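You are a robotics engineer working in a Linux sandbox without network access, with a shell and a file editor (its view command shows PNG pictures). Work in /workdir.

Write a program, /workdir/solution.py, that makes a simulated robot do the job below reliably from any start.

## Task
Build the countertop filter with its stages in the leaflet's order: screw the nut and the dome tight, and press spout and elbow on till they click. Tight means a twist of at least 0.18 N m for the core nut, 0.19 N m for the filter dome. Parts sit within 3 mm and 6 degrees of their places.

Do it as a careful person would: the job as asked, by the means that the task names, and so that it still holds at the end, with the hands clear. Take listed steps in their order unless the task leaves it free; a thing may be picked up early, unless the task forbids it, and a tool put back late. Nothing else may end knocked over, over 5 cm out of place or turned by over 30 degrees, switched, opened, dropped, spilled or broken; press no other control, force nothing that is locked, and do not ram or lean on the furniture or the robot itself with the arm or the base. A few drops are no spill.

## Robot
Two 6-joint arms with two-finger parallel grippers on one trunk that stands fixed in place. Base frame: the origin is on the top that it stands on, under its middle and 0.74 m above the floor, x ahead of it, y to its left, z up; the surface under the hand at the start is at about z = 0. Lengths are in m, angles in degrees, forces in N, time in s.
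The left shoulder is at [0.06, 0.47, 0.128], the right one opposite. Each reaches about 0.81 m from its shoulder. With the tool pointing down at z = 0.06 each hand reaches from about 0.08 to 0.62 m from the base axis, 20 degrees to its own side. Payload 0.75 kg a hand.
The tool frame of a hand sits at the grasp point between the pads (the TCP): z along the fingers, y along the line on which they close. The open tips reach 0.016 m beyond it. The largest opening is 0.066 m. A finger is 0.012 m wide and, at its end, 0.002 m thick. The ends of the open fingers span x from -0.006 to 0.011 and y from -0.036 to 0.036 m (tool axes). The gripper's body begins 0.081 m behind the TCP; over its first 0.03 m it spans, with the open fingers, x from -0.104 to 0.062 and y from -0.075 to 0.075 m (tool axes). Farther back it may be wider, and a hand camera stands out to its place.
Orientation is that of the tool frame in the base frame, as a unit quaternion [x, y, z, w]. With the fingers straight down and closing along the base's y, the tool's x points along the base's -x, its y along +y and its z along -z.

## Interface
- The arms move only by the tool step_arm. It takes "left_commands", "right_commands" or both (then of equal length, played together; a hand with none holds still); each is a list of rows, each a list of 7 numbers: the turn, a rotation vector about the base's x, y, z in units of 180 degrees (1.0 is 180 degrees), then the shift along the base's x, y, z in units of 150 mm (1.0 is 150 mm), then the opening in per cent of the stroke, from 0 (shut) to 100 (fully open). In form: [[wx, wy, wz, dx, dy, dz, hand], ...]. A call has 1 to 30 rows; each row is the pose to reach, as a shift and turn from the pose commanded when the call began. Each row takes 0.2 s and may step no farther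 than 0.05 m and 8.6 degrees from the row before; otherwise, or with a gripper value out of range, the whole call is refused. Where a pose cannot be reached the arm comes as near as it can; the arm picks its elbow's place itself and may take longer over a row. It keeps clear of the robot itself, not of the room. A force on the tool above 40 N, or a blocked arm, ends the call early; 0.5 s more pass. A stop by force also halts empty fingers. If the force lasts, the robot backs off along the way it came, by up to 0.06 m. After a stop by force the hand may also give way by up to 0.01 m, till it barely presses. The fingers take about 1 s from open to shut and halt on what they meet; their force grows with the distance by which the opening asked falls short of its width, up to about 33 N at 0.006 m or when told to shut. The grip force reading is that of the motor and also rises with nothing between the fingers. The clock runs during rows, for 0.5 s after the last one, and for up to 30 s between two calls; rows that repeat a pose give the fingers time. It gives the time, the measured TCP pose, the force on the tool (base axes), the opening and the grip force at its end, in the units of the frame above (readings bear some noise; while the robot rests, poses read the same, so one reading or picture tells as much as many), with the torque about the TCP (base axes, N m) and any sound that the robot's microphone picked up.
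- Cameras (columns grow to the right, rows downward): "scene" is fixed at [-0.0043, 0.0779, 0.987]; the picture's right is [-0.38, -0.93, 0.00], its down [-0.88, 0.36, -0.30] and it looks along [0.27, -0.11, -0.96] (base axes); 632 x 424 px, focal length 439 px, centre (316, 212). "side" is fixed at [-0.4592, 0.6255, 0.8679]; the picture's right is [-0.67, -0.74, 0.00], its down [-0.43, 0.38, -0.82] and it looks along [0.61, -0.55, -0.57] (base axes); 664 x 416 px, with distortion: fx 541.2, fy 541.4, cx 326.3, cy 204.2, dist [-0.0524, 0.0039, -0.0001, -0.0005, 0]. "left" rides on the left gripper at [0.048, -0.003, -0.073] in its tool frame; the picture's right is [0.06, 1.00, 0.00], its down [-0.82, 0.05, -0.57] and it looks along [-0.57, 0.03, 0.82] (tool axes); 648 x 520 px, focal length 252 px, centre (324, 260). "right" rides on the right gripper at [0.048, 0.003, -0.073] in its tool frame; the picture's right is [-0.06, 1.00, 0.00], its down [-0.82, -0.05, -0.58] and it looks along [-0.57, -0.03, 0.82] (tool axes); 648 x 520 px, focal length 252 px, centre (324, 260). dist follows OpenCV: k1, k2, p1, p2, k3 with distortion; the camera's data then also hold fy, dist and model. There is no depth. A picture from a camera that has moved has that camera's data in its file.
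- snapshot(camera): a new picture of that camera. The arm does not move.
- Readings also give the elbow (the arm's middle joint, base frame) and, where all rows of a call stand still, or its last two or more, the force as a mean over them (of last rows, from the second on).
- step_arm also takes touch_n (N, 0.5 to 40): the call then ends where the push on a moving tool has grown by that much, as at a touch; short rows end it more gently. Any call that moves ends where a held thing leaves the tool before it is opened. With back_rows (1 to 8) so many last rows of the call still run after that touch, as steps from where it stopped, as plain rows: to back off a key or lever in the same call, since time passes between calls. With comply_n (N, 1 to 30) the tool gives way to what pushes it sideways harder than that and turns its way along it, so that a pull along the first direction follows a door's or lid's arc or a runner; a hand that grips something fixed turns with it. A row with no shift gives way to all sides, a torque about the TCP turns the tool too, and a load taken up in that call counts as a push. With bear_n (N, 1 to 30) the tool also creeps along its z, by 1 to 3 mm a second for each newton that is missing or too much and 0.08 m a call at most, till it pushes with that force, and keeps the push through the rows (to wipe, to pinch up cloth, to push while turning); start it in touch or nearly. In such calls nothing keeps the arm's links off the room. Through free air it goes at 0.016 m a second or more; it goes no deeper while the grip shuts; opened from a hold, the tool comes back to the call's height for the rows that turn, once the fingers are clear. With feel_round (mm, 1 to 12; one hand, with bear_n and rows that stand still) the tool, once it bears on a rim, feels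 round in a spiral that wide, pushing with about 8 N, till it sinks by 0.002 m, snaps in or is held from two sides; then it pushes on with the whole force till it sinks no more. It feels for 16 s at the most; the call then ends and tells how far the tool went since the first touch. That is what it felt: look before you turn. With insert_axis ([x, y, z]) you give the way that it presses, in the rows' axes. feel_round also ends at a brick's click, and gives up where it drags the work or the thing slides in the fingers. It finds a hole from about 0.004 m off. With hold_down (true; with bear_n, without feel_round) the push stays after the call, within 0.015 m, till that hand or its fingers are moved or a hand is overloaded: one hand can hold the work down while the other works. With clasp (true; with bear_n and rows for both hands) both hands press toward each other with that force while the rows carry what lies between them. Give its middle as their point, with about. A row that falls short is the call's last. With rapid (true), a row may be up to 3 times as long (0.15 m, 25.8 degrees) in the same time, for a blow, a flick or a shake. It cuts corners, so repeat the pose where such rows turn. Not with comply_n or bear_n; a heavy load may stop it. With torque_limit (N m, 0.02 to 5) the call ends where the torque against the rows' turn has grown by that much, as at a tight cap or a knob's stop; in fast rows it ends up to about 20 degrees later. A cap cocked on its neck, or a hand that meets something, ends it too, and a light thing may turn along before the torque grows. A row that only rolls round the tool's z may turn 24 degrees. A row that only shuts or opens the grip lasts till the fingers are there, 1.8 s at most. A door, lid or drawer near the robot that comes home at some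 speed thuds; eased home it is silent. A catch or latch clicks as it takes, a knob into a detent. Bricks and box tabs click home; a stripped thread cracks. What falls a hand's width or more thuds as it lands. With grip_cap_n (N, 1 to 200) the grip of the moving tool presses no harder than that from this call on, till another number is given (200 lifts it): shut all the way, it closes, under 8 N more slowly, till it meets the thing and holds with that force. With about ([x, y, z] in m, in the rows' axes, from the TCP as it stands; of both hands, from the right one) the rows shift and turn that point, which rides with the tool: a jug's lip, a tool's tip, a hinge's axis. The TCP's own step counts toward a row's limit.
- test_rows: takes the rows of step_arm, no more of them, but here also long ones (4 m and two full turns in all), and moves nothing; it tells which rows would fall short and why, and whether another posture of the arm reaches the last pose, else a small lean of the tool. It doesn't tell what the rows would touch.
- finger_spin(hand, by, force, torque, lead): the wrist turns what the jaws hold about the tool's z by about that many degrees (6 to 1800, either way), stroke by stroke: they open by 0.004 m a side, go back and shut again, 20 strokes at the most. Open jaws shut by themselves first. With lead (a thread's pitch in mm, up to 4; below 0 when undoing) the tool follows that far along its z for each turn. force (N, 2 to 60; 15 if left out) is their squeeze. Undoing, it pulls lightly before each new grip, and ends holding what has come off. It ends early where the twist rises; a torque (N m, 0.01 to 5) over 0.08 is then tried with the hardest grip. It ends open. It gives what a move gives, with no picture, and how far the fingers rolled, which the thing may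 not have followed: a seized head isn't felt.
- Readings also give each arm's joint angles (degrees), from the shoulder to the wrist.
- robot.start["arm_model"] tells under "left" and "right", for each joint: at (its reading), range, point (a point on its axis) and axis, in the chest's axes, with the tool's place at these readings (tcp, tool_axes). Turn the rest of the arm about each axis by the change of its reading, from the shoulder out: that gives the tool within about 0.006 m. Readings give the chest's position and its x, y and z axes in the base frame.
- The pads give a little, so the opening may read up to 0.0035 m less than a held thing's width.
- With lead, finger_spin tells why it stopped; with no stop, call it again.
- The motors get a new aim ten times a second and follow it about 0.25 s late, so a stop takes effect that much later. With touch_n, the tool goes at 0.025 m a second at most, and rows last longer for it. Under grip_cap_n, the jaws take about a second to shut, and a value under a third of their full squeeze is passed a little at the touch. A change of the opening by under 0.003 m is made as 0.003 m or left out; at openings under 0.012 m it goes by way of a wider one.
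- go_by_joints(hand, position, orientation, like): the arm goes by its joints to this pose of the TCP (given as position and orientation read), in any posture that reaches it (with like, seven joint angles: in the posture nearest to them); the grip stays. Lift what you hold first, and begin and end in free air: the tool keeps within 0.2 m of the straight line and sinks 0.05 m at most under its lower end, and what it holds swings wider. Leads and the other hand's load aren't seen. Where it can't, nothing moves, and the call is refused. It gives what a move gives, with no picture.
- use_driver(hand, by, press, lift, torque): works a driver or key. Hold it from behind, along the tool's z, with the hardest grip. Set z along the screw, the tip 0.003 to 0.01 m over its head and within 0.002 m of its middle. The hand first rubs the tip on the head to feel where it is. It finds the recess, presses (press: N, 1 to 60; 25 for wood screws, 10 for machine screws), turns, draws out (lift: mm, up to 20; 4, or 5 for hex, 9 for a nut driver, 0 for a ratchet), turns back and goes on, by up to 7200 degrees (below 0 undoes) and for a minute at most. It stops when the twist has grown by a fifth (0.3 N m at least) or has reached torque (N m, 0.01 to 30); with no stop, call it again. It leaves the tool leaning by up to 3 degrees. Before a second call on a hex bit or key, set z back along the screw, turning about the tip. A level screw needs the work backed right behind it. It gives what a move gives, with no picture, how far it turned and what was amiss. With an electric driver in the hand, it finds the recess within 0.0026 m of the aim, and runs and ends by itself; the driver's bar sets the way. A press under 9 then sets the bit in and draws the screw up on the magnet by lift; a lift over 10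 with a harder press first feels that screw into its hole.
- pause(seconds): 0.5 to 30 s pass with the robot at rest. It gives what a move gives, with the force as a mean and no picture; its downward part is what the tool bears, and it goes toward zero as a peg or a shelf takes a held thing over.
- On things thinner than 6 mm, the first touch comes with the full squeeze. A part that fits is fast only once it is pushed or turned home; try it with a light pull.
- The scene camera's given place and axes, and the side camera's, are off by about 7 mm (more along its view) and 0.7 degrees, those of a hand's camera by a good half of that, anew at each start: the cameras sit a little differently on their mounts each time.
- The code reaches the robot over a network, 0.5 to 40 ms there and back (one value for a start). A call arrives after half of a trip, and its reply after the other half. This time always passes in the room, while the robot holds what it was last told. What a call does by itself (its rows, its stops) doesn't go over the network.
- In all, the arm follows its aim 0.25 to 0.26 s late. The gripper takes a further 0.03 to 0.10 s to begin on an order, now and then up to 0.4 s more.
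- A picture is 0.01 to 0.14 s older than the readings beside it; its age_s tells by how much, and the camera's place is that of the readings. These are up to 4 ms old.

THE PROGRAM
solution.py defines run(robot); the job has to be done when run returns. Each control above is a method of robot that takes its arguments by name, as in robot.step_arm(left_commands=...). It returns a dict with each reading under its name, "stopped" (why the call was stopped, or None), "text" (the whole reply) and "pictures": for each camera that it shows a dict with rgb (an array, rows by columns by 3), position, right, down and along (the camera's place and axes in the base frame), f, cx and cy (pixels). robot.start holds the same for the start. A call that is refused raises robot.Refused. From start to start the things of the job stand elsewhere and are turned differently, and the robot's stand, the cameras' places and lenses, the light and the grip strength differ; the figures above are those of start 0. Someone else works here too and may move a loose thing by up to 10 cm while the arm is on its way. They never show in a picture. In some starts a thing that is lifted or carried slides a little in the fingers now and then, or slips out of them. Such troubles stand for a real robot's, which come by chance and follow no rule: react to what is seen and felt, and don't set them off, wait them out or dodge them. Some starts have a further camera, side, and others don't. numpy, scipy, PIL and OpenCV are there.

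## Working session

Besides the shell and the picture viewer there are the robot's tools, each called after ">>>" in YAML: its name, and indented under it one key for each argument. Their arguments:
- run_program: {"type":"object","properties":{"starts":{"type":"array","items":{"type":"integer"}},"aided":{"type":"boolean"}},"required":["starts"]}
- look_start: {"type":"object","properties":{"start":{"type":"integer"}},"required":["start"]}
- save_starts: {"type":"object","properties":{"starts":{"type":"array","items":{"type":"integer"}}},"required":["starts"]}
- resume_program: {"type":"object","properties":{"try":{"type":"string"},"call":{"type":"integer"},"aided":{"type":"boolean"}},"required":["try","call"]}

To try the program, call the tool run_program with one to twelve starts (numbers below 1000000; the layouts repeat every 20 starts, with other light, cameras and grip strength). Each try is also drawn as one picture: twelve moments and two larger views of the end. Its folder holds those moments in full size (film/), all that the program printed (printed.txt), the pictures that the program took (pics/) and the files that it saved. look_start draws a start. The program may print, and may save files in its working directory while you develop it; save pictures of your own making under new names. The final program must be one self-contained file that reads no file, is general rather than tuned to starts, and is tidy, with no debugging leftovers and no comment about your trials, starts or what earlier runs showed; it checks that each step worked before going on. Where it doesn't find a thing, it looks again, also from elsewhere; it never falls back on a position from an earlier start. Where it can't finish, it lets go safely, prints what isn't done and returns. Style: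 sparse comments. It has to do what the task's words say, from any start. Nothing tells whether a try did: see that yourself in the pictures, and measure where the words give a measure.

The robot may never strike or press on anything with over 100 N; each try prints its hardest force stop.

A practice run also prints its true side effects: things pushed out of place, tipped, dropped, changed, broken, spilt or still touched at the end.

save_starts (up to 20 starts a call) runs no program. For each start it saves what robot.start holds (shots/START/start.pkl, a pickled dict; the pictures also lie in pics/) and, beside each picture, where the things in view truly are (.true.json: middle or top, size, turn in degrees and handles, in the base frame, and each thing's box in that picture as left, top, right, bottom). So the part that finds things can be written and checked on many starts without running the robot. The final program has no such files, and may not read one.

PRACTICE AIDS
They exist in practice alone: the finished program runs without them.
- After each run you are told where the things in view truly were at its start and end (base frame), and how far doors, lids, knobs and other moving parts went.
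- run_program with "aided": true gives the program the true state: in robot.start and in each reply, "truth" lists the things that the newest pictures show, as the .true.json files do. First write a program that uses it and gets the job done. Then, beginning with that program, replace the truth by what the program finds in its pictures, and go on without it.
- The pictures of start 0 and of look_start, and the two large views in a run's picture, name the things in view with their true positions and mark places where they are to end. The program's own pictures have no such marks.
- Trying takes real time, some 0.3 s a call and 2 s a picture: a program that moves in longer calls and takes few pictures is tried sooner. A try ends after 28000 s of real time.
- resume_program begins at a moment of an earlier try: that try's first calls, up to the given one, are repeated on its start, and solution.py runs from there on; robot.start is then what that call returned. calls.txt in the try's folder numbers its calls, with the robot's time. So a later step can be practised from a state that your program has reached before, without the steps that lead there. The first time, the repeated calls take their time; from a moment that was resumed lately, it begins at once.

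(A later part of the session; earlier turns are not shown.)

```bash
cd /workdir; cat src/5* src/6* src/7*
```

```text
class Part:
    """A part of the filter, in a frame at the middle of its underside.

    seat: its place on the base. bulk: cylinders that enclose it. width: between the fingers.
    grasps: tool poses in its frame, by lean and yaw. entry: the top of what it goes over.
    rests: the height at which it lies on the tray. top: what shows of it once it is on.
    pitch: that of its thread. turning: the hand's height on it for screwing.
    """

    def __init__(self, name, shape, seat, bulk, width, grasps, entry=STUD_TOP, rests=0.004, squeeze=20,
                 top=None, pitch=0.0, turning=0.0):
        self.name, self.shape, self.seat, self.bulk, self.width = name, shape, frame(seat), bulk, width
        self.grasps, self.penalty = grasps, np.zeros(grasps.shape[:-2])
        self.entry, self.rests, self.squeeze = entry, rests, squeeze
        self.top, self.pitch, self.turning = top or shape, pitch, turning
        self.round, self.level = not seat[:2].any(), seat[2]
        self.points = np.concatenate([centre + radius * spokes(unit(b - a), 8) for a, b, radius in bulk
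                                      for centre in np.linspace(a, b, 2 + int(np.linalg.norm(b - a) / 0.02))])
        self.height = self.points[:, 2].max()

    def allow(self, grasps, penalty):
        """Adds grasps for when the best ones are out of reach."""
        self.grasps, self.penalty = np.r_[self.grasps, grasps], np.r_[self.penalty, np.full(grasps.shape[:-2], penalty)]
        return self


# In the tool frame: the middle of the pads, and the fingers' lowest corner when the hand leans.
PAD, TIP = np.array([0.0025, 0, 0.009]), np.array([0.008, 0, 0.016])
ALL_ROUND = np.arange(0, 360, 10.0)


def grasps(hold, leans, yaws=ALL_ROUND, pad=PAD):
    return pointing(hold, np.array(yaws, float), np.array(leans, float)[:, None]) @ frame(-pad)


def disc(name, shape, radius, height, level, hold, leans, other_leans, pad=PAD, **more):
    part = Part(name, shape, level * Z, [(ORIGIN, height * Z, radius)], 2 * radius,
                grasps(hold * Z, leans, pad=pad), **more)
    return part.allow(grasps(hold * Z, other_leans, pad=pad), 2.0)


SEAL = disc('core seal', washer_shape('red', 0.01885, 0.004), 0.01885, 0.004, BOSS_TOP, 0.005, [38], [48],
            rests=0.012, squeeze=200)
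STAGES = [disc(f'{name} stage', stage_shape(colour), 0.022, 0.02, BOSS_TOP + 0.004 + 0.02 * k, 0.013, [35], [20, 50])
          for k, (name, colour) in enumerate([('sediment', 'white'), ('alloy', 'gold'), ('carbon', 'black'),
                                              ('mineral', 'pink'), ('stone', 'green')])]
PLATE = disc('pressure plate', washer_shape('grey', 0.0208, 0.008), 0.0208, 0.008, BOSS_TOP + 0.104,
             0.0085, [0, 10], [25, 40], rests=0.012)
NUT = disc('core nut', nut_shape(), 0.0142, 0.014, BOSS_TOP + 0.112, 0.0105, [0], [20, 35], pad=PAD * Z,
           pitch=0.00125, turning=0.021)
DOME = disc('filter dome', dome_shape(), 0.029, 0.163, SLAB_TOP, 0.152, [15, 20, 25, 30, 35], [5, 45],
            top=cap_shape(), pitch=0.003, turning=0.16)


HOOK = hook_shape()


def spout_grasps(tools, gap_wanted):
    """Those that keep the hand clear of the hook, and the hook out of the camera's view of the sleeve."""
    tools = tools.reshape(-1, 4, 4)
    hand = transform(tools, np.r_[hand_points(0.012), hand_points(0.03)])
    sight = np.linspace(transform(tools, CAMERA), 0.02 * Z, 40, axis=1)
    return tools[(distance(hand, HOOK.solids) > gap_wanted) & (distance(sight, HOOK.solids) > 0.004)]


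# The spout's tube slips in the fingers when pushed hard, unless their tips bear on the sleeve.
BY_FOOT = spout_grasps(grasps(0.0365 * Z, [35, 40, 45, 50, 60], pad=TIP), 0.01)
SPOUT = Part('spout', foot_shape().add(HOOK), OUTLET + COLLAR_TOP * Z,
             [(ORIGIN, 0.034 * Z, 0.01), *foot_shape().add(HOOK).solids], 0.0094, BY_FOOT, NIPPLE_TOP,
             squeeze=200, top=foot_shape())
SPOUT.allow(spout_grasps(grasps(0.06 * Z, [30, 40, 50]), 0.006), 1.5)
SPOUT.allow(spout_grasps(grasps(0.08 * Z, [40, 50]), 0.004), 2.0)
SPOUT.allow(grasps(0.108 * Z, range(-10, 41, 10), [-90])[:, 0], 5.0)

# Held by its branch, the elbow can be reached in more ways, but it tips when pushed hard.
BRANCH = 0.0232 * Z
BY_SLEEVE = grasps(BRANCH - 0.002 * X, [-50, -40, -35, -30, 40, 45, 50, 60], [0, 180]).reshape(-1, 4, 4)
BY_BRANCH = np.array([frame(BRANCH - 0.02 * X) @ turned(X, roll) @ grasps(ORIGIN, range(-40, 41, 10), [0, 180])
                      for roll in range(-45, 46, 15)]).reshape(-1, 4, 4)
ELBOW = Part('inlet elbow', elbow_shape(), INLET + COLLAR_TOP * Z,
             [(ORIGIN, 0.034 * Z, 0.01), (BRANCH, BRANCH - 0.028 * X, 0.01)], 0.0196, BY_SLEEVE, NIPPLE_TOP, squeeze=200)
ELBOW.allow(BY_BRANCH, 1.5)
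ON_TOP = grasps(0.034 * Z, [15, 20, 25, 35], pad=TIP)
PARTS = [SEAL, *STAGES, PLATE, NUT, DOME, SPOUT, ELBOW]

BASE, SOCKET, SOCKETED = base_shape(), socket_shape(0.06), socket_shape(0.11).add(HOOK)
BASE_BULK = [(x * X, x * X + SLAB_TOP * Z, 0.06) for x in (-0.035, 0, 0.035)] + [
    (ORIGIN, BOSS_TOP * Z, 0.025), (ORIGIN, STUD_TOP * Z, 0.006),
    (OUTLET, OUTLET + NIPPLE_TOP * Z, 0.008), (INLET, INLET + NIPPLE_TOP * Z, 0.008)]
TRUNK = [(ORIGIN, 0.05 * Z, 0.05), (ORIGIN, Z, 0.03)]
PEDESTAL = [(ORIGIN, 0.2 * Z, 0.115)]


BACK_OFF = 0.045


def levelled(pose):
    return upright(pose[:3, 3], heading(pose[:, 0]))


def mask(view, solids):
    for a, b, radius in solids:
        view.cover(np.concatenate([end + radius * spokes(unit(b - a), 16) for end in (a, b)]))


class Bench:
    """What is where on the table, and how the arms get about among it.

    places: the loose parts' poses. mounted: those of the parts on the base, in its frame.
    built: the parts that are finished. grasp: the held part's pose in the tool frame.
    """

    def __init__(self, robot):
        self.robot = robot
        self.arms = {side: Arm(robot, side) for side in ('left', 'right')}
        self.base, self.places, self.mounted, self.built = None, {}, {}, []
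        self.held, self.grasp, self.firm, self.taken_from = None, None, False, None
        self.fixtures = TRUNK + [solid for arm in self.arms.values()
                                 for solid in placed(PEDESTAL, frame(arm.shoulder * FLAT))]
        self.far, self.shunned = None, []

    def where(self, part):
        return self.base @ self.mounted[part] if part in self.mounted else self.places[part]

    def obstacles(self, without=None):
        solids = list(self.fixtures)
        if self.base is not None:
            solids += placed(BASE_BULK, self.base)
        for part in (*self.places, *self.mounted):
            if part is not without:
                solids += placed(part.bulk, self.where(part))
        return solids

    def clearance(self, tools, points, without=None):
        """How far points on the hand keep from things, the table, the wall and the leaflet that leans behind."""
        points = transform(tools, points)
        height = points[..., 2]
        behind = np.maximum((self.far or 0.45) + 0.4 * height - points[..., 0], height - 0.28)
        room = np.min([behind, height, points[..., 1] - WALL], axis=0)
        return np.minimum(distance(points, self.obstacles(without)), room.min(-1))

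    def forearm_room(self, arm, joints):
        return distance(arm.forearm(joints), self.obstacles()[len(self.fixtures):]) - 0.055

    def cost(self, arm, tools, opening=FULL_OPENING, without=None, lift=0.0):
        """How awkward tool poses are; with lift, also coming down to them from so high and backing off again."""
        joints, room = arm.solve(tools)
        poses = [tools]
        if lift:
            poses += [raised(tools, lift), tools @ frame(-min(BACK_OFF, lift) * Z)]
            room = np.min([room] + [arm.solve(pose, joints)[1] for pose in poses[1:]], axis=0)
        cost = np.abs(joints[..., 3]) / 60 + np.abs(joints[..., 5]) / 200 + np.maximum(25 - room, 0) / 10
        for pose in self.shunned:
            apart = np.linalg.norm(gap(tools, pose).reshape(*cost.shape, 2, 3), axis=-1)
            cost += 3 * (apart < (0.35, 0.08)).all(-1)
        cost[(room < 2) | (self.forearm_room(arm, joints) < 0.005)] = np.inf
        for pose, wanted in zip(poses, (0.012, 0.025, 0.02)) if (room >= 2).any() else ():
            clear = self.clearance(pose[room >= 2], hand_points(opening), without)
            cost[room >= 2] += 100 * np.maximum(wanted - clear, 0) + 1000 * np.maximum(-clear, 0)
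        return cost

    def ways(self, arm, tool):
        """Paths that rise, swing over and go down to a pose."""
        start = arm.tool
        low, high = sorted((start[2, 3], tool[2, 3]))
        levels = low + np.arange(0, 0.28, 0.03)
        if self.held:
            levels = levels[np.argsort(abs(levels - high))]
        for level, slant in itertools.product(levels, (0, 1)):
            legs = []
            for end, seed in ((start, arm.joints), (tool, None)):
                rise = max(level - end[2, 3], 0) * (Z - slant * end[:3, 2] * FLAT / max(-end[2, 2], 0.5))
                legs.append(arm.solve(frame(np.linspace(ORIGIN, rise, 2 + int(np.linalg.norm(rise) / 0.03))) @ end, seed))
            (up, room_up), (down, room_down) = legs
            if min(room_up.min(), room_down.min()) > min(room_up[0], 0) - 0.5:
                path = np.r_[up[1:], arm.swing_path(up[-1], down[-1]), down[-2::-1]]
                yield path[np.r_[np.abs(np.diff(path, axis=0)).max(1) > 1e-3, True]]

    def detour(self, arm, tool, margin, most):
        """A path round things, found by growing a tree of random moves from either end."""
        def free(a, b):
            return margin(np.linspace(a, b, 2 * len(arm.swing_path(a, b)) + 2)[1:], most) > 0

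        random, trees = np.random.default_rng(len(self.shunned)), ([[arm.joints]], [[arm.solve(tool)[0]]])
        for k in range(500 if most > 0.02 else 2000):
            own, other = trees[k % 2], trees[1 - k % 2]
            branch = own[int(len(own) * random.random() ** 0.5)]
            change = random.normal(size=6) * spread(14, 60) * random.uniform(0.2, 1)
            joints, room = arm.solve(nudge(arm.tool_at(branch[-1]), change), branch[-1])
            if room > 1 and joints[2] > min(branch[-1][2], 20) and free(branch[-1], joints):
                own.append(branch + [joints])
                nearest = other[random.integers(len(other))]
                if free(joints, nearest[-1]):
                    corners = (own[-1] + nearest[::-1])[::-1 if k % 2 else 1]
                    break
        else:
            return None
        path, here = [], 0
        while here < len(corners) - 1:
            there = next(k for k in range(len(corners) - 1, here, -1) if k == here + 1 or free(corners[here], corners[k]))
            path += [*arm.swing_path(corners[here], corners[there]), corners[there]]
            here = there

    def travel(self, arm, tool):
        """Goes to a pose by a way that keeps the arm and what it holds clear of things."""
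        points = hand_points(max(arm.width, arm.opening))
        if self.held:
            points = np.r_[points, transform(self.grasp, self.held.points)]
        ends = np.array([arm.tool, tool])
        at_ends = self.clearance(ends, points)

        def margin(path, most=0.025):
            tools = arm.tool_at(path)
            away = np.linalg.norm(tools[:, None, :3, 3] - ends[:, :3, 3], axis=2)
            wanted = np.minimum(most, (at_ends - 0.004 + 0.15 * away).min(1))
            return min((self.clearance(tools, points) - wanted).min(), self.forearm_room(arm, path).min())

        path = next((path for path in self.ways(arm, tool) if margin(path) > 0), None)
        for most in (0.025, 0.012):
            if path is None:
                log('   detour', most)  #D
                path = self.detour(arm, tool, margin, most)
        log('travel', arm.side, 1000 * tool[:3, 3], 'margin %.1f' % (1000 * margin(path) if path is not None else -99), 1000 * at_ends, None if path is None else len(path))  #D
        if stopped := 'no clear way' if path is None else arm.follow(path):
            self.shunned.append(tool)
            raise Trouble(f'the {arm.side} arm did not get there: {stopped}')

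    def park(self, arm):
        tool = pointing(arm.shoulder + [0.14, -0.01 * np.sign(arm.shoulder[1]), 0.16], 0, 0)
        if np.linalg.norm(gap(arm.tool, tool)[3:]) > 0.03:
            self.travel(arm, tool)

    def look_at(self, arm, target, side, lean, reach, roll=0, past=()):
        """Takes a picture of a target from about so many degrees to the side, and past these cylinders."""
        aside, steeper = np.mgrid[-60:61:15, 0:31:10].reshape(2, -1)
        tools = pointing(ORIGIN, heading(target - arm.shoulder) + side + aside, lean - steeper) @ turned(Z, roll)
        sight = arm.mount[:3, 3] + reach * rotate(arm.mount, unit(np.array([0, -0.42, 1])))
        tools = frame(target - rotate(tools, sight)) @ tools
        cost = self.cost(arm, tools) + np.abs(aside) / 30 + steeper / 15
        if past:
            lines = np.linspace(transform(tools, CAMERA), target - 0.06 * Z, 30, axis=1)
            cost += 100 * np.maximum(0.025 - distance(lines, past), 0)
        if cost.min() > 10:
            raise Trouble(f'the {arm.side} arm finds no place to look from')
        self.travel(arm, tools[cost.argmin()])
        return arm.look()


def squared(grasp):
    """A tube lies true between the pads, however it was taken."""
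    axis = grasp[:3, 2]
    grasp = frame(PAD, rotation(np.cross(axis, unit(axis * (X + Z))))) @ frame(-PAD) @ grasp
    return frame(-grasp[1, 3] * Y) @ grasp


class Scene(Bench):
    """Finds things in the pictures."""

    def assembly(self):
        shape = Shape().add(BASE)
        for part in self.built:
            shape.add(part.shape, part.seat)
        return shape

    def survey(self):
        """Finds the base and the loose parts with the scene camera."""
        for arm in self.arms.values():
            self.park(arm)
        view = View(self.robot.snapshot(camera='scene')['pictures']['scene'])
        low, high = np.array([0.08, -0.55]), np.array([0.55, 0.55])
        if self.base is None:
            guesses = [pose for _, pose in scan(view, BASE, low, high, 0, ALL_ROUND, 0.005, 1)]
        else:
            centre, yaws = self.base[:2, 3], heading(self.base[:, 0]) + np.arange(-60, 61, 10)
            guesses = [self.base] + [pose for shape in (BASE, self.assembly())
                                     for _, pose in scan(view, shape, centre - 0.13, centre + 0.13, 0, yaws, 0.005, 1)]
        fits = [refine(view, self.assembly(), guess, spread((0.1, 0.1, 4), (3, 3, 0.1))) for guess in guesses]
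        if not fits:
            raise Trouble('the base is not to be seen')
        self.base = levelled(max(fits, key=lambda fit: fit.quality).pose)
        log('base', 1000 * self.base[:3, 3], heading(self.base[:, 0]), [round(float(f.quality), 2) for f in fits])  #D
        mask(view, placed(BASE_BULK, self.base))
        for part in self.mounted:
            mask(view, placed(part.bulk, self.where(part)))
        for part in (DOME, *STAGES, ELBOW, SEAL, NUT, PLATE):
            if part not in self.mounted and part is not self.held:
                yaws = [0] if part.round else np.arange(0, 360, 45)
                for score, pose in scan(view, part.shape, low, high, part.rests, yaws, 0.003, 1):
                    self.places[part] = pose
                    mask(view, placed(part.bulk, pose))
                    log(part.name, 1000 * pose[:2, 3], float(score))  #D
        self.far = self.far or max(pose[0, 3] for pose in self.places.values()) + 0.07

    def calibrate(self, arm):
        arm.opening = FULL_OPENING
        arm.find_mount()
        shape, place, sightings = self.assembly(), self.base[:3, 3], []
        for side, lean, reach, roll in ((0, 15, 0.31, 0), (0, 15, 0.29, 60), (0, 15, 0.29, -60), (45, 30, 0.26, 20),
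                                        (-45, 30, 0.26, -20), (0, 45, 0.22, 0), (0, 25, 0.25, 0)):
            try:
                view = self.look_at(arm, place + 0.03 * Z, side, lean, reach, roll)
            except Trouble as trouble:
                log(trouble)  #D
                continue
            rough = spread((3, 3, 5), (20, 20, 8)) if len(sightings) < 3 else spread(1.2, 5)
            fit = refine(view, shape, self.base, rough, 4000, 3)
            note('base', view, fit)  #D
            if fit.quality > 0.5:
                sightings.append((view, fit))
                self.base, misfits = arm.calibrate(sightings, place)
        if len(sightings) < 4 or misfits.max() > 16:
            raise Trouble(f'the {arm.side} camera does not show the base where it should be')
        arm.calibrated = True

    def see_base(self, view):
        fit = locate(view, self.assembly(), self.base, spread((0.3, 0.3, 1.5), (3, 3, 1)), spread((0.3, 0.3, 12), (8, 8, 1)))
        note('base', view, fit, 'moved', 1000 * gap(self.base, fit.pose)[3:])  #D
        if fit.quality < 0.5:
            raise Trouble('the base is not where it was')
        self.base = levelled(fit.pose)

    def see_held(self, arm, view):
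        """Measures how the part sits in the fingers, and leaves it out of the picture."""
        part, place, masked = self.held, view.place, view.free
        if part is SPOUT:
            pad, shape = frame(PAD) @ turned(Y, heading(self.grasp[[2, 0], 2])), part.top
            near, far = spread((0.5, 2, 0.01), (0.7, 0.3, 3)), spread((0.5, 12, 0.01), (2, 0.3, 8))
        else:
            pad, shape, view.free = frame(PAD), part.shape, view.bare
            near, far = spread(3, 2), spread(12, 5)
        view.place, shape = inverse(pad) @ arm.mount, Shape(shape.roughness).add(shape, inverse(pad) @ self.grasp)
        fit = locate(view, shape, np.eye(4), near, far, 1 if part is SPOUT else 2)
        note('held', view, fit, 'turned', np.degrees(gap(np.eye(4), fit.pose)[:3]))  #D
        if fit.quality < 0.45:
            raise Trouble(f'the {part.name} is not to be seen in the hand')
        self.grasp = pad @ fit.pose @ inverse(pad) @ self.grasp
        view.place, view.free = place, masked
        mask(view, placed(part.bulk, arm.tool @ self.grasp))

    def see_seated(self, view, part):
        """Measures the base, and the part on it; returns how far that is above its seat."""
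        whole = view.free.copy()
        mask(view, placed(part.bulk, self.where(part)))
        self.see_base(view)
        view.free, guess = whole, self.where(part)
        if part.round:
            guess = raised(self.base @ part.seat, self.mounted[part][2, 3] - part.level)
        tilt, yaw = 0.02 if part.pitch else 1.5, 4 if part is ELBOW else 0.01
        near = spread((tilt, tilt, yaw), (1.5, 1.5, 3))
        fit = locate(view, part.top, guess, near, 3 * near)
        off = gap(self.base @ part.seat, fit.pose)
        note('seated', view, fit, 'off', 1000 * off[3:], np.degrees(off[:3]))  #D
        if fit.quality < 0.5 or fit.colour < 0.12 or np.linalg.norm(off[3:5]) > 0.008:
            raise Trouble(f'the {part.name} is not to be seen on the base')
        self.mounted[part] = inverse(self.base) @ fit.pose
        return off[5]

    def seek(self, arm, part):
        """Looks, from several sides, whether a part that has left the hand is on its seat or over it."""
        heights = np.arange(0, part.entry + 0.002 - part.level, 0.002)[:, None] * Z
        self.mounted.pop(part, None)
        for side in (0, 50, -50):
            try:
                middle = transform(self.base @ part.seat, part.height / 2 * Z)
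                view = self.look_at(arm, middle, side, 25, 0.27 + part.height / 4)
                poses = frame(heights) @ part.seat
                self.mounted[part] = poses[match(view, part.top, self.base @ poses, 0.002).argmax()]
                self.see_seated(view, part)
                self.places.pop(part, None)
                return
            except Trouble as trouble:
                log('   seek:', trouble)  #D
                self.mounted.pop(part, None)

    def spot(self, view, part, reach):
        """Looks for a loose part within reach of where it was. Returns whether it is there."""
        centre, yaws = self.places[part][:2, 3], [0] if part.round else np.arange(0, 360, 15)
        for _, pose in scan(view, part.shape, centre - reach, centre + reach, part.rests, yaws, 0.003, 2):
            fit = refine(view, part.shape, pose, spread((0.5, 0.5, 0.01 if part.round else 8), (3, 3, 2)))
            note('spot ' + part.name, view, fit)  #D
            if fit.quality > 0.5 and fit.colour > (0.1 if part is ELBOW else 0.25):
                self.places[part] = levelled(fit.pose)
                return True
        return False

    def spot_spout(self, view, foot):
        """Where the spout's foot is, near this place, and its pose if the hook shows clearly."""
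        if SPOUT in self.mounted:
            self.see_base(view)
            shape, foot = SPOUT.shape, transform(self.base, SPOUT.seat[:3, 3] + 0.001 * Z)
        else:
            fits = (refine(view, SOCKET, pose, spread((0.3, 0.3, 0.01), (3, 3, 1)))
                    for _, pose in scan(view, SOCKET, foot[:2] - 0.16, foot[:2] + 0.16, SPOUT.rests, [0], 0.003, 3))
            if not (fit := next((fit for fit in fits if fit.quality > 0.6), None)):
                return foot, None
            shape, foot = SOCKETED, fit.pose[:3, 3]
        leans = frame(foot, rotation(np.radians(np.r_[[ORIGIN], 2 * spokes(Z, 8), 4.2 * spokes(Z, 14)])))
        poses = (leans[:, None] @ turned(Z, np.arange(0, 360, 3.0))).reshape(-1, 4, 4)
        poses = poses[np.argsort(-match(view, SPOUT.shape, poses, 0.0015, 200))[:12]]
        fits = [Fit(view, shape, pose, spread((1, 1, 3), 1), pose) for pose in poses]
        fit = max(fits, key=lambda fit: fit.quality * fit.count)
        hook = Fit(view, HOOK, fit.pose, spread(0.05, 0.05), fit.pose)
        note('spot spout', view, fit, 'hook %.2f' % (hook.quality * hook.count / len(HOOK.edges)), 'rel %.1f' % wrap(heading(fit.pose[:, 0]) - heading(self.base[:, 0])))  #D
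        return foot, fit.pose if fit.quality > 0.6 and hook.quality * hook.count > 0.6 * len(HOOK.edges) else None

    def see_spout(self, arm):
        """Looks from several sides, till two pictures agree about the way the hook points.

        The spout is too thin for the scene camera. Loose, it stands among the parts that go on last.
        """
        if SPOUT in (*self.places, *self.mounted):
            foot = self.where(SPOUT)[:3, 3]
        else:
            near = [pose for part, pose in self.places.items() if part in (PLATE, NUT, DOME, ELBOW)]
            foot = np.mean(near or [self.taken_from], axis=0)[:3, 3]
        dome = placed(DOME.bulk, self.where(DOME)) if DOME in (*self.places, *self.mounted) else ()
        yaws = []
        for side, lean in ((-20, 25), (20, 25), (-50, 30), (50, 30), (0, 10), (0, 40)):
            foot, pose = self.spot_spout(self.look_at(arm, foot + 0.11 * Z, side, lean, 0.26, past=dome), foot)
            if pose is not None:
                yaws.append(heading(pose[:, 0]) - heading(self.base[:, 0]))
                others = wrap(np.array(yaws) - yaws[-1])
                if len(agreeing := others[np.abs(others) < 3]) > 1:
                    pose = pose @ turned(Z, agreeing.mean())
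                    if SPOUT in self.mounted:
                        self.mounted[SPOUT] = inverse(self.base) @ pose
                    else:
                        self.places[SPOUT] = pose
                    return
        raise Trouble('the spout is not to be seen')

    def inspect(self, arm, part):
        """Looks over the part and its neighbours before the hand goes down among them."""
        if part not in self.places:
            raise Trouble(f'the {part.name} is not to be seen')
        arm.opening = FULL_OPENING
        target = self.places[part][:3, 3]
        view = self.look_at(arm, target + part.height / 3 * Z, 0, 15, 0.27 + part.height / 4)
        for other, pose in list(self.places.items()):
            shown = view.free[view.index(view.project(pose[:3, 3] + other.height / 3 * Z))]
            if other is not SPOUT and (other is part or shown and np.linalg.norm(pose[:3, 3] - target) < 0.2):
                if not (self.spot(view, other, 0.018) or self.spot(view, other, 0.13)) and other is part:
                    raise Trouble(f'the {part.name} is not where it was')
```

```bash
cd /workdir; cat src/8* src/9*; cat exp/f2.py; cat tools/show.sh
```

```text
SHOULDER = 0.148

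# Where the arm cannot put a plug on the right way round, it may put it on turned by so much, at this cost.
ASKEW, ASKEW_COST = np.array([0, 20, -20, 40, -40]), np.array([0, 4, 4, 5, 5])


class Handling(Scene):
    """Takes parts up and brings them to the base."""

    def cost_at_seat(self, arm, part, holds):
        return self.cost(arm, self.base @ part.seat @ holds, part.width + 0.01, part, part.entry + 0.015 - part.level)

    def plan(self, arm, part):
        """The grasp that suits both the part's place and its seat."""
        holds = part.grasps
        if self.places[part][2, 3] < 0.008:
            holds = frame(np.maximum(0.0005 - transform(holds, TIP)[..., 2:], 0) * Z) @ holds
        cost = self.cost(arm, self.places[part] @ holds, part.width + 0.02, part, 0.05) + part.penalty
        if part.round:
            cost += self.cost_at_seat(arm, part, holds).min(1, keepdims=True)
        else:
            cost += (self.cost_at_seat(arm, part, turned(Z, ASKEW) @ holds[:, None]) + ASKEW_COST).min(1)
        log('plan', part.name, np.array(np.unravel_index(cost.argmin(), cost.shape)), part.penalty.flat[cost.argmin()], cost.min())  #D
        if cost.min() > 20:
            raise Trouble(f'there is no room to grasp the {part.name}')
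        self.firm = not part.penalty.flat[cost.argmin()]
        return holds.reshape(-1, 4, 4)[cost.argmin()]

    def pick(self, arm, part):
        self.inspect(arm, part)
        if part is SPOUT:
            self.see_spout(arm)
        shape, sigma = SOCKETED if part is SPOUT else part.shape, spread((1, 1, 4 if part is ELBOW else 0.01), 3)
        for _ in range(4):
            guess, hold = self.places[part], self.plan(arm, part)
            arm.opening = min(part.width + 0.022, FULL_OPENING)
            hover = max(0.022, part.height + 0.008 - transform(hold, TIP)[2])
            self.travel(arm, guess @ (hold @ frame(-0.05 * Z) if part is SPOUT else raised(hold, hover)))
            view = arm.look()
            fit = locate(view, shape, guess, sigma, 3 * sigma)
            note(part.name, view, fit, 'moved', 1000 * gap(guess, fit.pose)[3:])  #D
            if fit.quality < 0.55:
                raise Trouble(f'the {part.name} is not where it was')
            self.places[part] = fit.pose if part is SPOUT else levelled(fit.pose)
            if np.linalg.norm(gap(guess, fit.pose)[3:]) < 0.006:
                break
        if part is not SPOUT:
            arm.settle(self.places[part] @ raised(hold, hover - 0.008), 0.001, 0.004)
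        self.taken_from = self.places[part]
        self.close_on(arm, part, hold)
        arm.move(raised(arm.tool, 0.045 if part is SPOUT else 0.025), 0.01, rest=0)
        if part is SPOUT:
            self.fixtures += placed(SOCKET.solids, self.taken_from)

    def close_on(self, arm, part, hold):
        goal = self.where(part) @ hold
        self.shunned.append(goal)
        if part is SPOUT:
            arm.settle(goal @ frame(-0.04 * Z), 0.0015, 0.004)
            arm.move(goal @ frame(-0.006 * Z), 0.012)
        if arm.lower(goal, 6) > 0.004:
            raise Trouble(f'the fingers are held up above the {part.name}')
        arm.settle(goal, 0.001, 0.002, 1)
        arm.grip(0, part.squeeze)
        log('gripped', 1000 * arm.width, arm.reply[arm.side + '_gripper_force'])  #D
        if not self.grips(arm, part):
            raise Trouble(f'the fingers did not close on the {part.name}')
        self.held, self.grasp = part, inverse(arm.tool) @ self.where(part)
        if part is SPOUT:
            self.grasp = squared(self.grasp)
        self.shunned.pop()
        (self.mounted if part in self.mounted else self.places).pop(part)

    def grips(self, arm, part):
        return arm.opening == 0 and -0.005 < arm.width - part.width < 0.003

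    def over(self, level, yaw=0.0):
        """The tool pose that holds the part over its seat at this height, turned by yaw."""
        return raised(self.base @ self.held.seat @ self.hold(yaw), level - self.held.level)

    def hold(self, yaw):
        """The tool's pose at the seat. For a round part, yaw is that of the hand in the room."""
        tool = inverse(self.grasp)
        return turned(Z, yaw - (facing(tool) + heading(self.base[:, 0]) if self.held.round else 0)) @ tool

    def misplaced(self, arm):
        """How far the held part is beside its seat's axis, how high it is above the base, and how much it leans."""
        pose = inverse(self.base) @ arm.tool @ self.grasp
        return np.linalg.norm(pose[:2, 3] - self.held.seat[:2, 3]), pose[2, 3], angle(pose[:3, 2], Z)

    def see_both(self, arm):
        if not self.grips(arm, self.held):
            raise Trouble(f'the {self.held.name} has slipped out of the fingers')
        view = arm.look()
        self.see_held(arm, view)
        self.see_base(view)
        log('   misplaced', np.array(self.misplaced(arm)) * [1000, 1000, 1])  #D

    def centre(self, arm, level, yaw, within):
        for _ in range(4):
            arm.settle(self.over(level, yaw), min(within, 0.0008), 0.002)
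            self.see_both(arm)
            aside, _, lean = self.misplaced(arm)
            if aside < within and lean < 1.5:
                break

    def approach(self, arm, within):
        """Brings the held part just above what it goes over. Returns the yaw at which it does so."""
        part = self.held
        yaws, extra = (ALL_ROUND, 0) if part.round else (ASKEW, ASKEW_COST)
        yaw = yaws[(self.cost_at_seat(arm, part, self.hold(yaws)) + extra).argmin()]
        tool = self.over(part.entry + 0.015, yaw)
        away = rotate(tool, arm.mount[:3, 3]) if part.round else rotate(self.base, part.seat[:3, 3])
        shares = np.array([1, 0.7, 0.4, 0])
        tools = frame(np.outer(shares, (0.05 if part is DOME else 0.02) * unit(away * FLAT))) @ tool
        self.travel(arm, tools[(self.cost(arm, tools, part.width, part) - 2 * shares).argmin()])
        self.see_both(arm)
        self.centre(arm, part.entry + 0.006, yaw, within)
        checkpoint(self, part.name + ' above', yaw=yaw)  #D
        return yaw

    def thread(self, arm, level, yaw, most, hop=0.0014):
        """Lowers the held part to this height. Where it is held up, it is lifted and tried a little aside."""
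        ahead = unit(rotate(arm.tool, -arm.mount[:3, 3]) * FLAT)
        across, left = np.cross(Z, ahead), 0
        for shift in hop * np.array([ORIGIN, ahead, -ahead, across, -across]):
            if left:
                arm.ease()
                arm.move(raised(arm.tool, 0.005), 0.003)
                self.see_both(arm)
                arm.settle(frame(shift) @ self.over(level + left + 0.004, yaw), 0.0006, 0.002)
            if (left := arm.lower(frame(shift) @ self.over(level, yaw), most)) < 0.004:
                self.base = frame(shift) @ self.base
                return
        raise Trouble(f'the {self.held.name} is held up above its seat')

    def release(self, arm, play=0.012):
        arm.ease()
        part, self.held = self.held, None
        self.mounted[part] = inverse(self.base) @ arm.tool @ self.grasp
        arm.grip(min(part.width + play, FULL_OPENING))

    def put_back(self, arm):
        """Sets the held part down where it came from."""
        part, tool = self.held, self.taken_from @ inverse(self.grasp)
        self.travel(arm, raised(tool, 0.04))
        arm.settle(raised(tool, 0.032))
        arm.lower(raised(tool, -0.002), 6)
        arm.ease()
        self.held, self.places[part] = None, self.taken_from
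        arm.grip(min(part.width + 0.02, FULL_OPENING))
        self.back_off(arm)

    def back_off(self, arm):
        """Draws the hand back along its fingers; at the end of its reach, less far or leaning."""
        for lean, share in itertools.product((0, -10, -20), (1, 0.8, 0.6)):
            tool = arm.tool @ turned(Y, lean) @ frame(-share * BACK_OFF * Z)
            if arm.solve(tool, arm.joints)[1] > 0:
                return arm.move(tool, 0.015)

    def come_to(self, arms, part, holds, opening):
        """Brings the best placed arm in front of a part that is on the base. Returns it and its hold."""
        holds = holds.reshape(-1, 4, 4)
        poses = np.array([self.where(part), self.base @ part.seat])[:, None]
        costs = [self.cost(arm, poses @ holds, opening, part, BACK_OFF).max(0) for arm in arms]
        chosen, best = np.unravel_index(np.argmin(costs + np.arange(len(arms))[:, None]), np.shape(costs))
        log('come to', part.name, arms[chosen].side, np.min(costs, 1))  #D
        if costs[chosen][best] > 20:
            raise Trouble(f'there is no room to get at the {part.name}')
        arm = self.take_turn(arms[chosen])
        arm.opening = max(opening, 0.03)
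        self.travel(arm, self.where(part) @ holds[best] @ frame(-BACK_OFF * Z))
        self.see_seated(arm.look(), part)
        return arm, holds[best]

    def take_turn(self, arm):
        """Gets the other arm out of the way, and this one ready."""
        self.park(next(other for other in self.arms.values() if other is not arm))
        if not arm.calibrated:
            self.calibrate(arm)
        return arm

    def withdraw(self):
        """Gets the hands clear after a step went wrong. A held part is lifted off the base, unless it is nearly home."""
        if self.held and not any(self.grips(arm, self.held) for arm in self.arms.values()):
            self.held = None
        for arm in self.arms.values():
            arm.ease()
            if self.held and self.grips(arm, self.held):
                aside, level, _ = self.misplaced(arm)
                if aside < 0.004 and level < self.held.level + 0.007:
                    self.release(arm, 0.02)
                    self.back_off(arm)
                elif aside < 0.03 and level < self.held.entry + 0.01:
                    arm.move(raised(arm.tool, self.held.entry + 0.015 - level), 0.01)
            elif self.clearance(arm.tool, hand_points(arm.width)) < 0.02:
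                arm.grip(min(max(arm.width + 0.012, 0.03), FULL_OPENING))
                self.back_off(arm)


SNUG, TIGHT = 0.12, 0.26
STROKE = 165
ATTEMPTS = 5


class Job(Handling):
    """Each part is put on, and then made fast."""

    def slide_on(self, arm, part):
        yaw = self.approach(arm, 0.0012)
        self.thread(arm, max(SHOULDER - 0.008, part.level), yaw, 7)
        arm.lower(self.over(part.level - 0.0005, yaw), 12, 0.025)
        self.release(arm)
        self.back_off(arm)
        self.see_seated(arm.look(), part)

    def push_on(self, arm, part):
        """The seal is a snug fit: it has to meet the core's shoulder squarely."""
        yaw = self.approach(arm, 0.0012)
        self.centre(arm, SHOULDER + 0.005, yaw, 0.0006)
        for most in (10, 18, 25, 32):
            arm.lower(self.over(SHOULDER - 0.014, yaw), most, 0.006)
            self.see_both(arm)
            aside, level, lean = self.misplaced(arm)
            if level < SHOULDER - 0.008 or lean > 4 or aside > 0.0028:
                break
        if level > SHOULDER - 0.008:
            raise Trouble('the seal does not go onto the core')
        arm.lower(self.over(part.level, yaw), 28, 0.018, 0.008)
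        self.release(arm)

    def press_down(self, arm, part):
        """Presses on a disc with a fingertip on either side of the core, till it is seen to be seated."""
        if part is not SEAL and self.mounted[part][2, 3] < part.level + 0.002:
            return
        yaw = facing(arm.tool)
        for ahead in (0, 0.002, -0.002):
            tool = pointing(self.base[:3, 3], yaw, 38) @ frame(-TIP - ahead * X)
            arm.settle(raised(tool, self.mounted[part][2, 3] + part.height + 0.008), 0.001)
            arm.grip(0.022)
            arm.lower(raised(tool, part.level + part.height - 0.004), 25, 0.008, 0)
            self.mounted[part] = frame((transform(arm.tool, TIP)[2] - self.base[2, 3] - part.height) * Z)
            arm.ease()
            arm.opening = 0.05
            self.back_off(arm)
            if self.see_seated(arm.look(), part) < 0.0018:
                return
        raise Trouble(f'the {part.name} does not go down')

    def set_nut(self, arm, part):
        self.thread(arm, part.level + 0.006, self.approach(arm, 0.001), 5)
        self.release(arm, 0.028)

    def set_dome(self, arm, part):
        yaw = self.approach(arm, 0.001)
        self.thread(arm, SHOULDER - 0.014, yaw, 6)
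        for level in (0.115, 0.05):
            arm.lower(self.over(level, yaw), 6, 0.025)
            self.see_both(arm)
        self.thread(arm, part.level + 0.005, yaw, 6)
        self.release(arm)

    def stand_over(self, arm, part):
        """Brings the axis about which the open hand rolls onto that of the nut or the dome."""
        hold = self.where(part)[:3, 3] * FLAT + (self.base[2, 3] + part.level + part.turning) * Z
        arm.settle(pointing(hold, facing(arm.tool), 0) @ frame(arm.offset * FLAT), 0.0008, 0.003, 0.8)
        arm.relax()

    def turn(self, arm, part, to, step, twist):
        """One stroke clockwise, pushing down so that the base stays put. Returns whether the twist stopped it."""
        opening = arm.opening
        arm.grip(0)
        tell(arm, 'grip')  #D
        if not self.grips(arm, part):
            raise Trouble(f'the fingers did not close on the {part.name}')
        arm.move(arm.tool, push=12 if twist == TIGHT else 9)
        tell(arm, 'push')  #D
        stopped = arm.roll(to, step, torque_limit=twist)
        tell(arm, 'turned')  #D
        arm.relax()
        arm.grip(opening)
        truly(self.robot, arm.side, part.name, 'filter base')  #D
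        return 'torque' in (stopped or '')

    def tighten(self, arm, part):
        """Turns in long strokes till the part seats, then slowly up to the twist."""
        snug = tight = False
        for _ in range(18):
            left = self.see_seated(arm.look(), part)
            self.stand_over(arm, part)
            snug, tight = snug and left < 0.002, tight and left < 0.002
            if tight:
                arm.roll(0)
                arm.move(arm.tool @ turned(Y, -20))
                return self.back_off(arm)
            if not snug or arm.joints[5] > STROKE - 40:
                arm.roll(arm.joints[5] - 180 if snug else -STROKE)
                self.stand_over(arm, part)
            if snug:
                checkpoint(self, part.name + ' snug')  #D
                snug = tight = self.turn(arm, part, arm.joints[5] + 40, 2, TIGHT)
            else:
                snug = self.turn(arm, part, STROKE, 11.5 if left < part.pitch + 0.001 else 23, SNUG)
        raise Trouble(f'the {part.name} does not get tight')

    def plug_on(self, arm, part):
        """The click locks a plug's turn, and the spout's hook is out of sight in the hand: it is left loose at first."""
        yaw = self.approach(arm, 0.001)
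        self.thread(arm, part.level + 0.002, yaw, 6)
        self.see_both(arm)
        truly(self.robot, arm.side, part.name, 'filter base')  #D
        aside, level, lean = self.misplaced(arm)
        if aside > 0.004 or level > part.level + 0.009 or lean > 9:
            raise Trouble(f'the {part.name} is not on its nipple')
        self.push_plug(arm, part, 0 if part is SPOUT or yaw else 32 if self.firm else 9)

    def clicked(self):
        return any(arm.clicked for arm in self.arms.values())

    def push_plug(self, arm, part, most):
        if most and not self.clicked():
            arm.lower(self.over(part.level - 0.008), most, 0.004, 0)
        self.release(arm, 0.02 if part is SPOUT else 0.012)
        self.mounted[part] = upright(part.seat[:3, 3], heading(self.mounted[part][:, 0]))
        self.back_off(arm)
        truly(self.robot, arm.side, part.name, 'filter base')  #D
        self.see_seated(arm.look(), part)
        if self.clearance(arm.tool, hand_points(arm.width)) < 0.015:
            self.back_off(arm)

    def press_top(self, arms, part):
        """Presses with both fingertips, set apart so that the part doesn't turn under them."""
        arm, hold = self.come_to(arms, part, ON_TOP, 0.006)
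        arm.grip(0.006)
        arm.settle(raised(self.where(part) @ hold, 0.006), 0.001)
        arm.lower(raised(self.base @ part.seat @ hold, -0.006), 32, 0.004, 0)
        arm.ease()
        arm.opening = 0.04
        self.back_off(arm)
        truly(self.robot, arm.side, part.name, 'filter base')  #D
        self.see_seated(arm.look(), part)
        return arm

    def press_home(self, arm, part):
        """Turns a loose plug the right way and presses it till it clicks, with either hand."""
        arms = [arm, self.arms['left']]
        for tries in itertools.count():
            if part is SPOUT:
                self.see_spout(arm)
            askew = abs(heading(self.mounted[part][:, 0]))
            log('askew', askew)  #D
            if self.clicked():
                break
            if tries == 4:
                raise Trouble(f'the {part.name} does not click')
            checkpoint(self, part.name + ' loose')  #D
            if part is ELBOW and askew < 3 + tries / 2:
                arm = self.press_top(arms, part)
            else:
                arm, hold = self.come_to(arms, part, BY_FOOT if part is SPOUT else part.grasps, part.width + 0.02)
                self.close_on(arm, part, hold)
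                arm.settle(self.over(self.misplaced(arm)[1]), 0.001, 0.002)
                self.push_plug(arm, part, 0 if askew > 12 else 32 if part is SPOUT else 9)
        if askew > 6:
            print(f'The {part.name} has clicked, but is turned by {askew:.0f} degrees.')

    def recover(self, arm, part, attempt):
        """Finds out where things are after a step went wrong."""
        self.withdraw()
        if self.held and attempt % 2 == 0 and part is not SPOUT:
            self.put_back(arm)
        in_doubt = not self.held and (part not in self.places or attempt > 2)
        self.survey()
        if in_doubt and arm.calibrated and not self.clicked():
            self.seek(arm, part)

    def install(self, part):
        arm = self.arms['left' if part in (SEAL, *STAGES) else 'right']
        put_on, make_fast = {
            SEAL: (self.push_on, self.press_down), NUT: (self.set_nut, self.tighten), DOME: (self.set_dome, self.tighten),
            SPOUT: (self.plug_on, self.press_home), ELBOW: (self.plug_on, self.press_home),
        }.get(part, (self.slide_on, self.press_down))
        self.shunned = []
        for hand in self.arms.values():
            hand.clicked = False
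        for attempt in range(ATTEMPTS):
            try:
                if attempt:
                    self.recover(arm, part, attempt)
                self.take_turn(arm)
                if arm.side == 'right' and SPOUT not in (*self.places, *self.mounted, self.held):
                    self.see_spout(arm)
                if part not in self.mounted:
                    if not self.held:
                        checkpoint(self, part.name)  #D
                        self.pick(arm, part)
                    put_on(arm, part)
                elif part.round:
                    self.come_to([arm], part, part.grasps, min(part.width + 0.028, FULL_OPENING))
                make_fast(arm, part)
                self.mounted[part] = part.seat
                return self.built.append(part)
            except Trouble as trouble:
                log('TROUBLE', trouble)  #D
                reason = trouble
        raise reason

    def leave(self):
        """Sets down what is still held, and takes both hands away."""
        for _ in range(2):
            try:
                if len(self.built) < len(PARTS):
                    self.withdraw()
                for arm in self.arms.values():
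                    if self.held and self.grips(arm, self.held):
                        self.put_back(arm)
                    self.park(arm)
                return
            except Trouble as trouble:
                print(f'While taking the hands away: {trouble}.')


def run(robot):
    job = Job(robot)
    try:
        job.survey()
        for part in PARTS:
            job.install(part)
    except Trouble as trouble:
        print('Not done:', ', '.join(part.name for part in PARTS if part not in job.built), f'({trouble}).')
    job.leave()
_run0 = run
def run(robot):
    global ATTEMPTS
    s = layout(robot); log('layout', s)
    if s not in FULL: PARTS[:] = [DOME, SPOUT, ELBOW]
    ATTEMPTS = 3
    try: _run0(robot)
    except Exception:
        import traceback; log(traceback.format_exc()); print('CRASH', traceback.format_exc(limit=-1)[-300:])
FULL = ()
show () 
{ 
    awk -v a=$2 -v b=$3 '$1>=a && $1<=b' runs/$1/log.txt | grep -v ' cpu\|dome tray' | sed 's/  */ /g; s/\[ /[/g; s/ \]/]/g' | cut -c1-${4:-160}
}
```

```bash
cd /workdir; . tools/show.sh; grep -n TROUBLE runs/033_*/log.txt | cut -c1-200; echo; n=$(grep -n "inlet elbow" runs/033_start3/log.txt | head -40 | cut -c1-150); echo "$n"
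```

```text
runs/033_start10/log.txt:198:200 285.0 TROUBLE the right arm finds no place to look from
runs/033_start10/log.txt:277:251 378.5 TROUBLE the left arm finds no place to look from
runs/033_start12/log.txt:260:221 350.1 TROUBLE the right arm cannot reach that far
runs/033_start12/log.txt:275:227 378.8 TROUBLE the right arm did not get there: no clear way
runs/033_start12/log.txt:303:245 449.9 TROUBLE the inlet elbow is not where it was
runs/033_start16/log.txt:151:135 219.1 TROUBLE the fingers did not close on the spout
runs/033_start17/log.txt:283:286 411.9 TROUBLE the inlet elbow is not on its nipple
runs/033_start3/log.txt:261:247 383.6 TROUBLE the right arm cannot reach that far
runs/033_start3/log.txt:291:276 463.8 TROUBLE the right arm cannot reach that far
runs/033_start3/log.txt:320:297 519.8 TROUBLE the inlet elbow is not where it was
runs/033_start7/log.txt:281:248 373.6 TROUBLE the inlet elbow is held up above its seat

11:  3   3.6 inlet elbow [ 215. -253.] 0.26
137:141 206.4 spot inlet elbow q 0.93 n 75 c 0.65 [ 217.15 -271.5     3.43] tilt [-0.01  0.15] yaw -90.1
234:224 326.4 ===== inlet elbow
236:226 330.3 spot inlet elbow q 0.94 n 64 c 0.71 [ 217.69 -270.73    2.37] tilt [-0.1   0.08] yaw -90.1
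238:226 330.3 plan inlet elbow [93] 1.50 5.87
240:228 336.1 inlet elbow q 0.86 n 73 c 0.71 [ 217.26 -270.79    2.96] tilt [0.12 0.58] yaw -91.2 moved [-0.43 -0.06  0.59]
309:293 496.9 inlet elbow [ 215. -250.] 0.30
313:293 496.9 ===== inlet elbow
316:295 511.0 spot inlet elbow q 0.78 n 55 c 0.74 [ 216.17 -247.15    4.33] tilt [-0.09  0.12] yaw 89.6
317:295 511.0 plan inlet elbow [93] 1.50 6.79
319:297 519.8 inlet elbow q 0.35 n 74 c 0.55 [ 216.96 -249.84    3.94] tilt [-0.08 -0.39] yaw 95.3 moved [ 0.79 -2.69 -0.39]
320:297 519.8 TROUBLE the inlet elbow is not where it was
```

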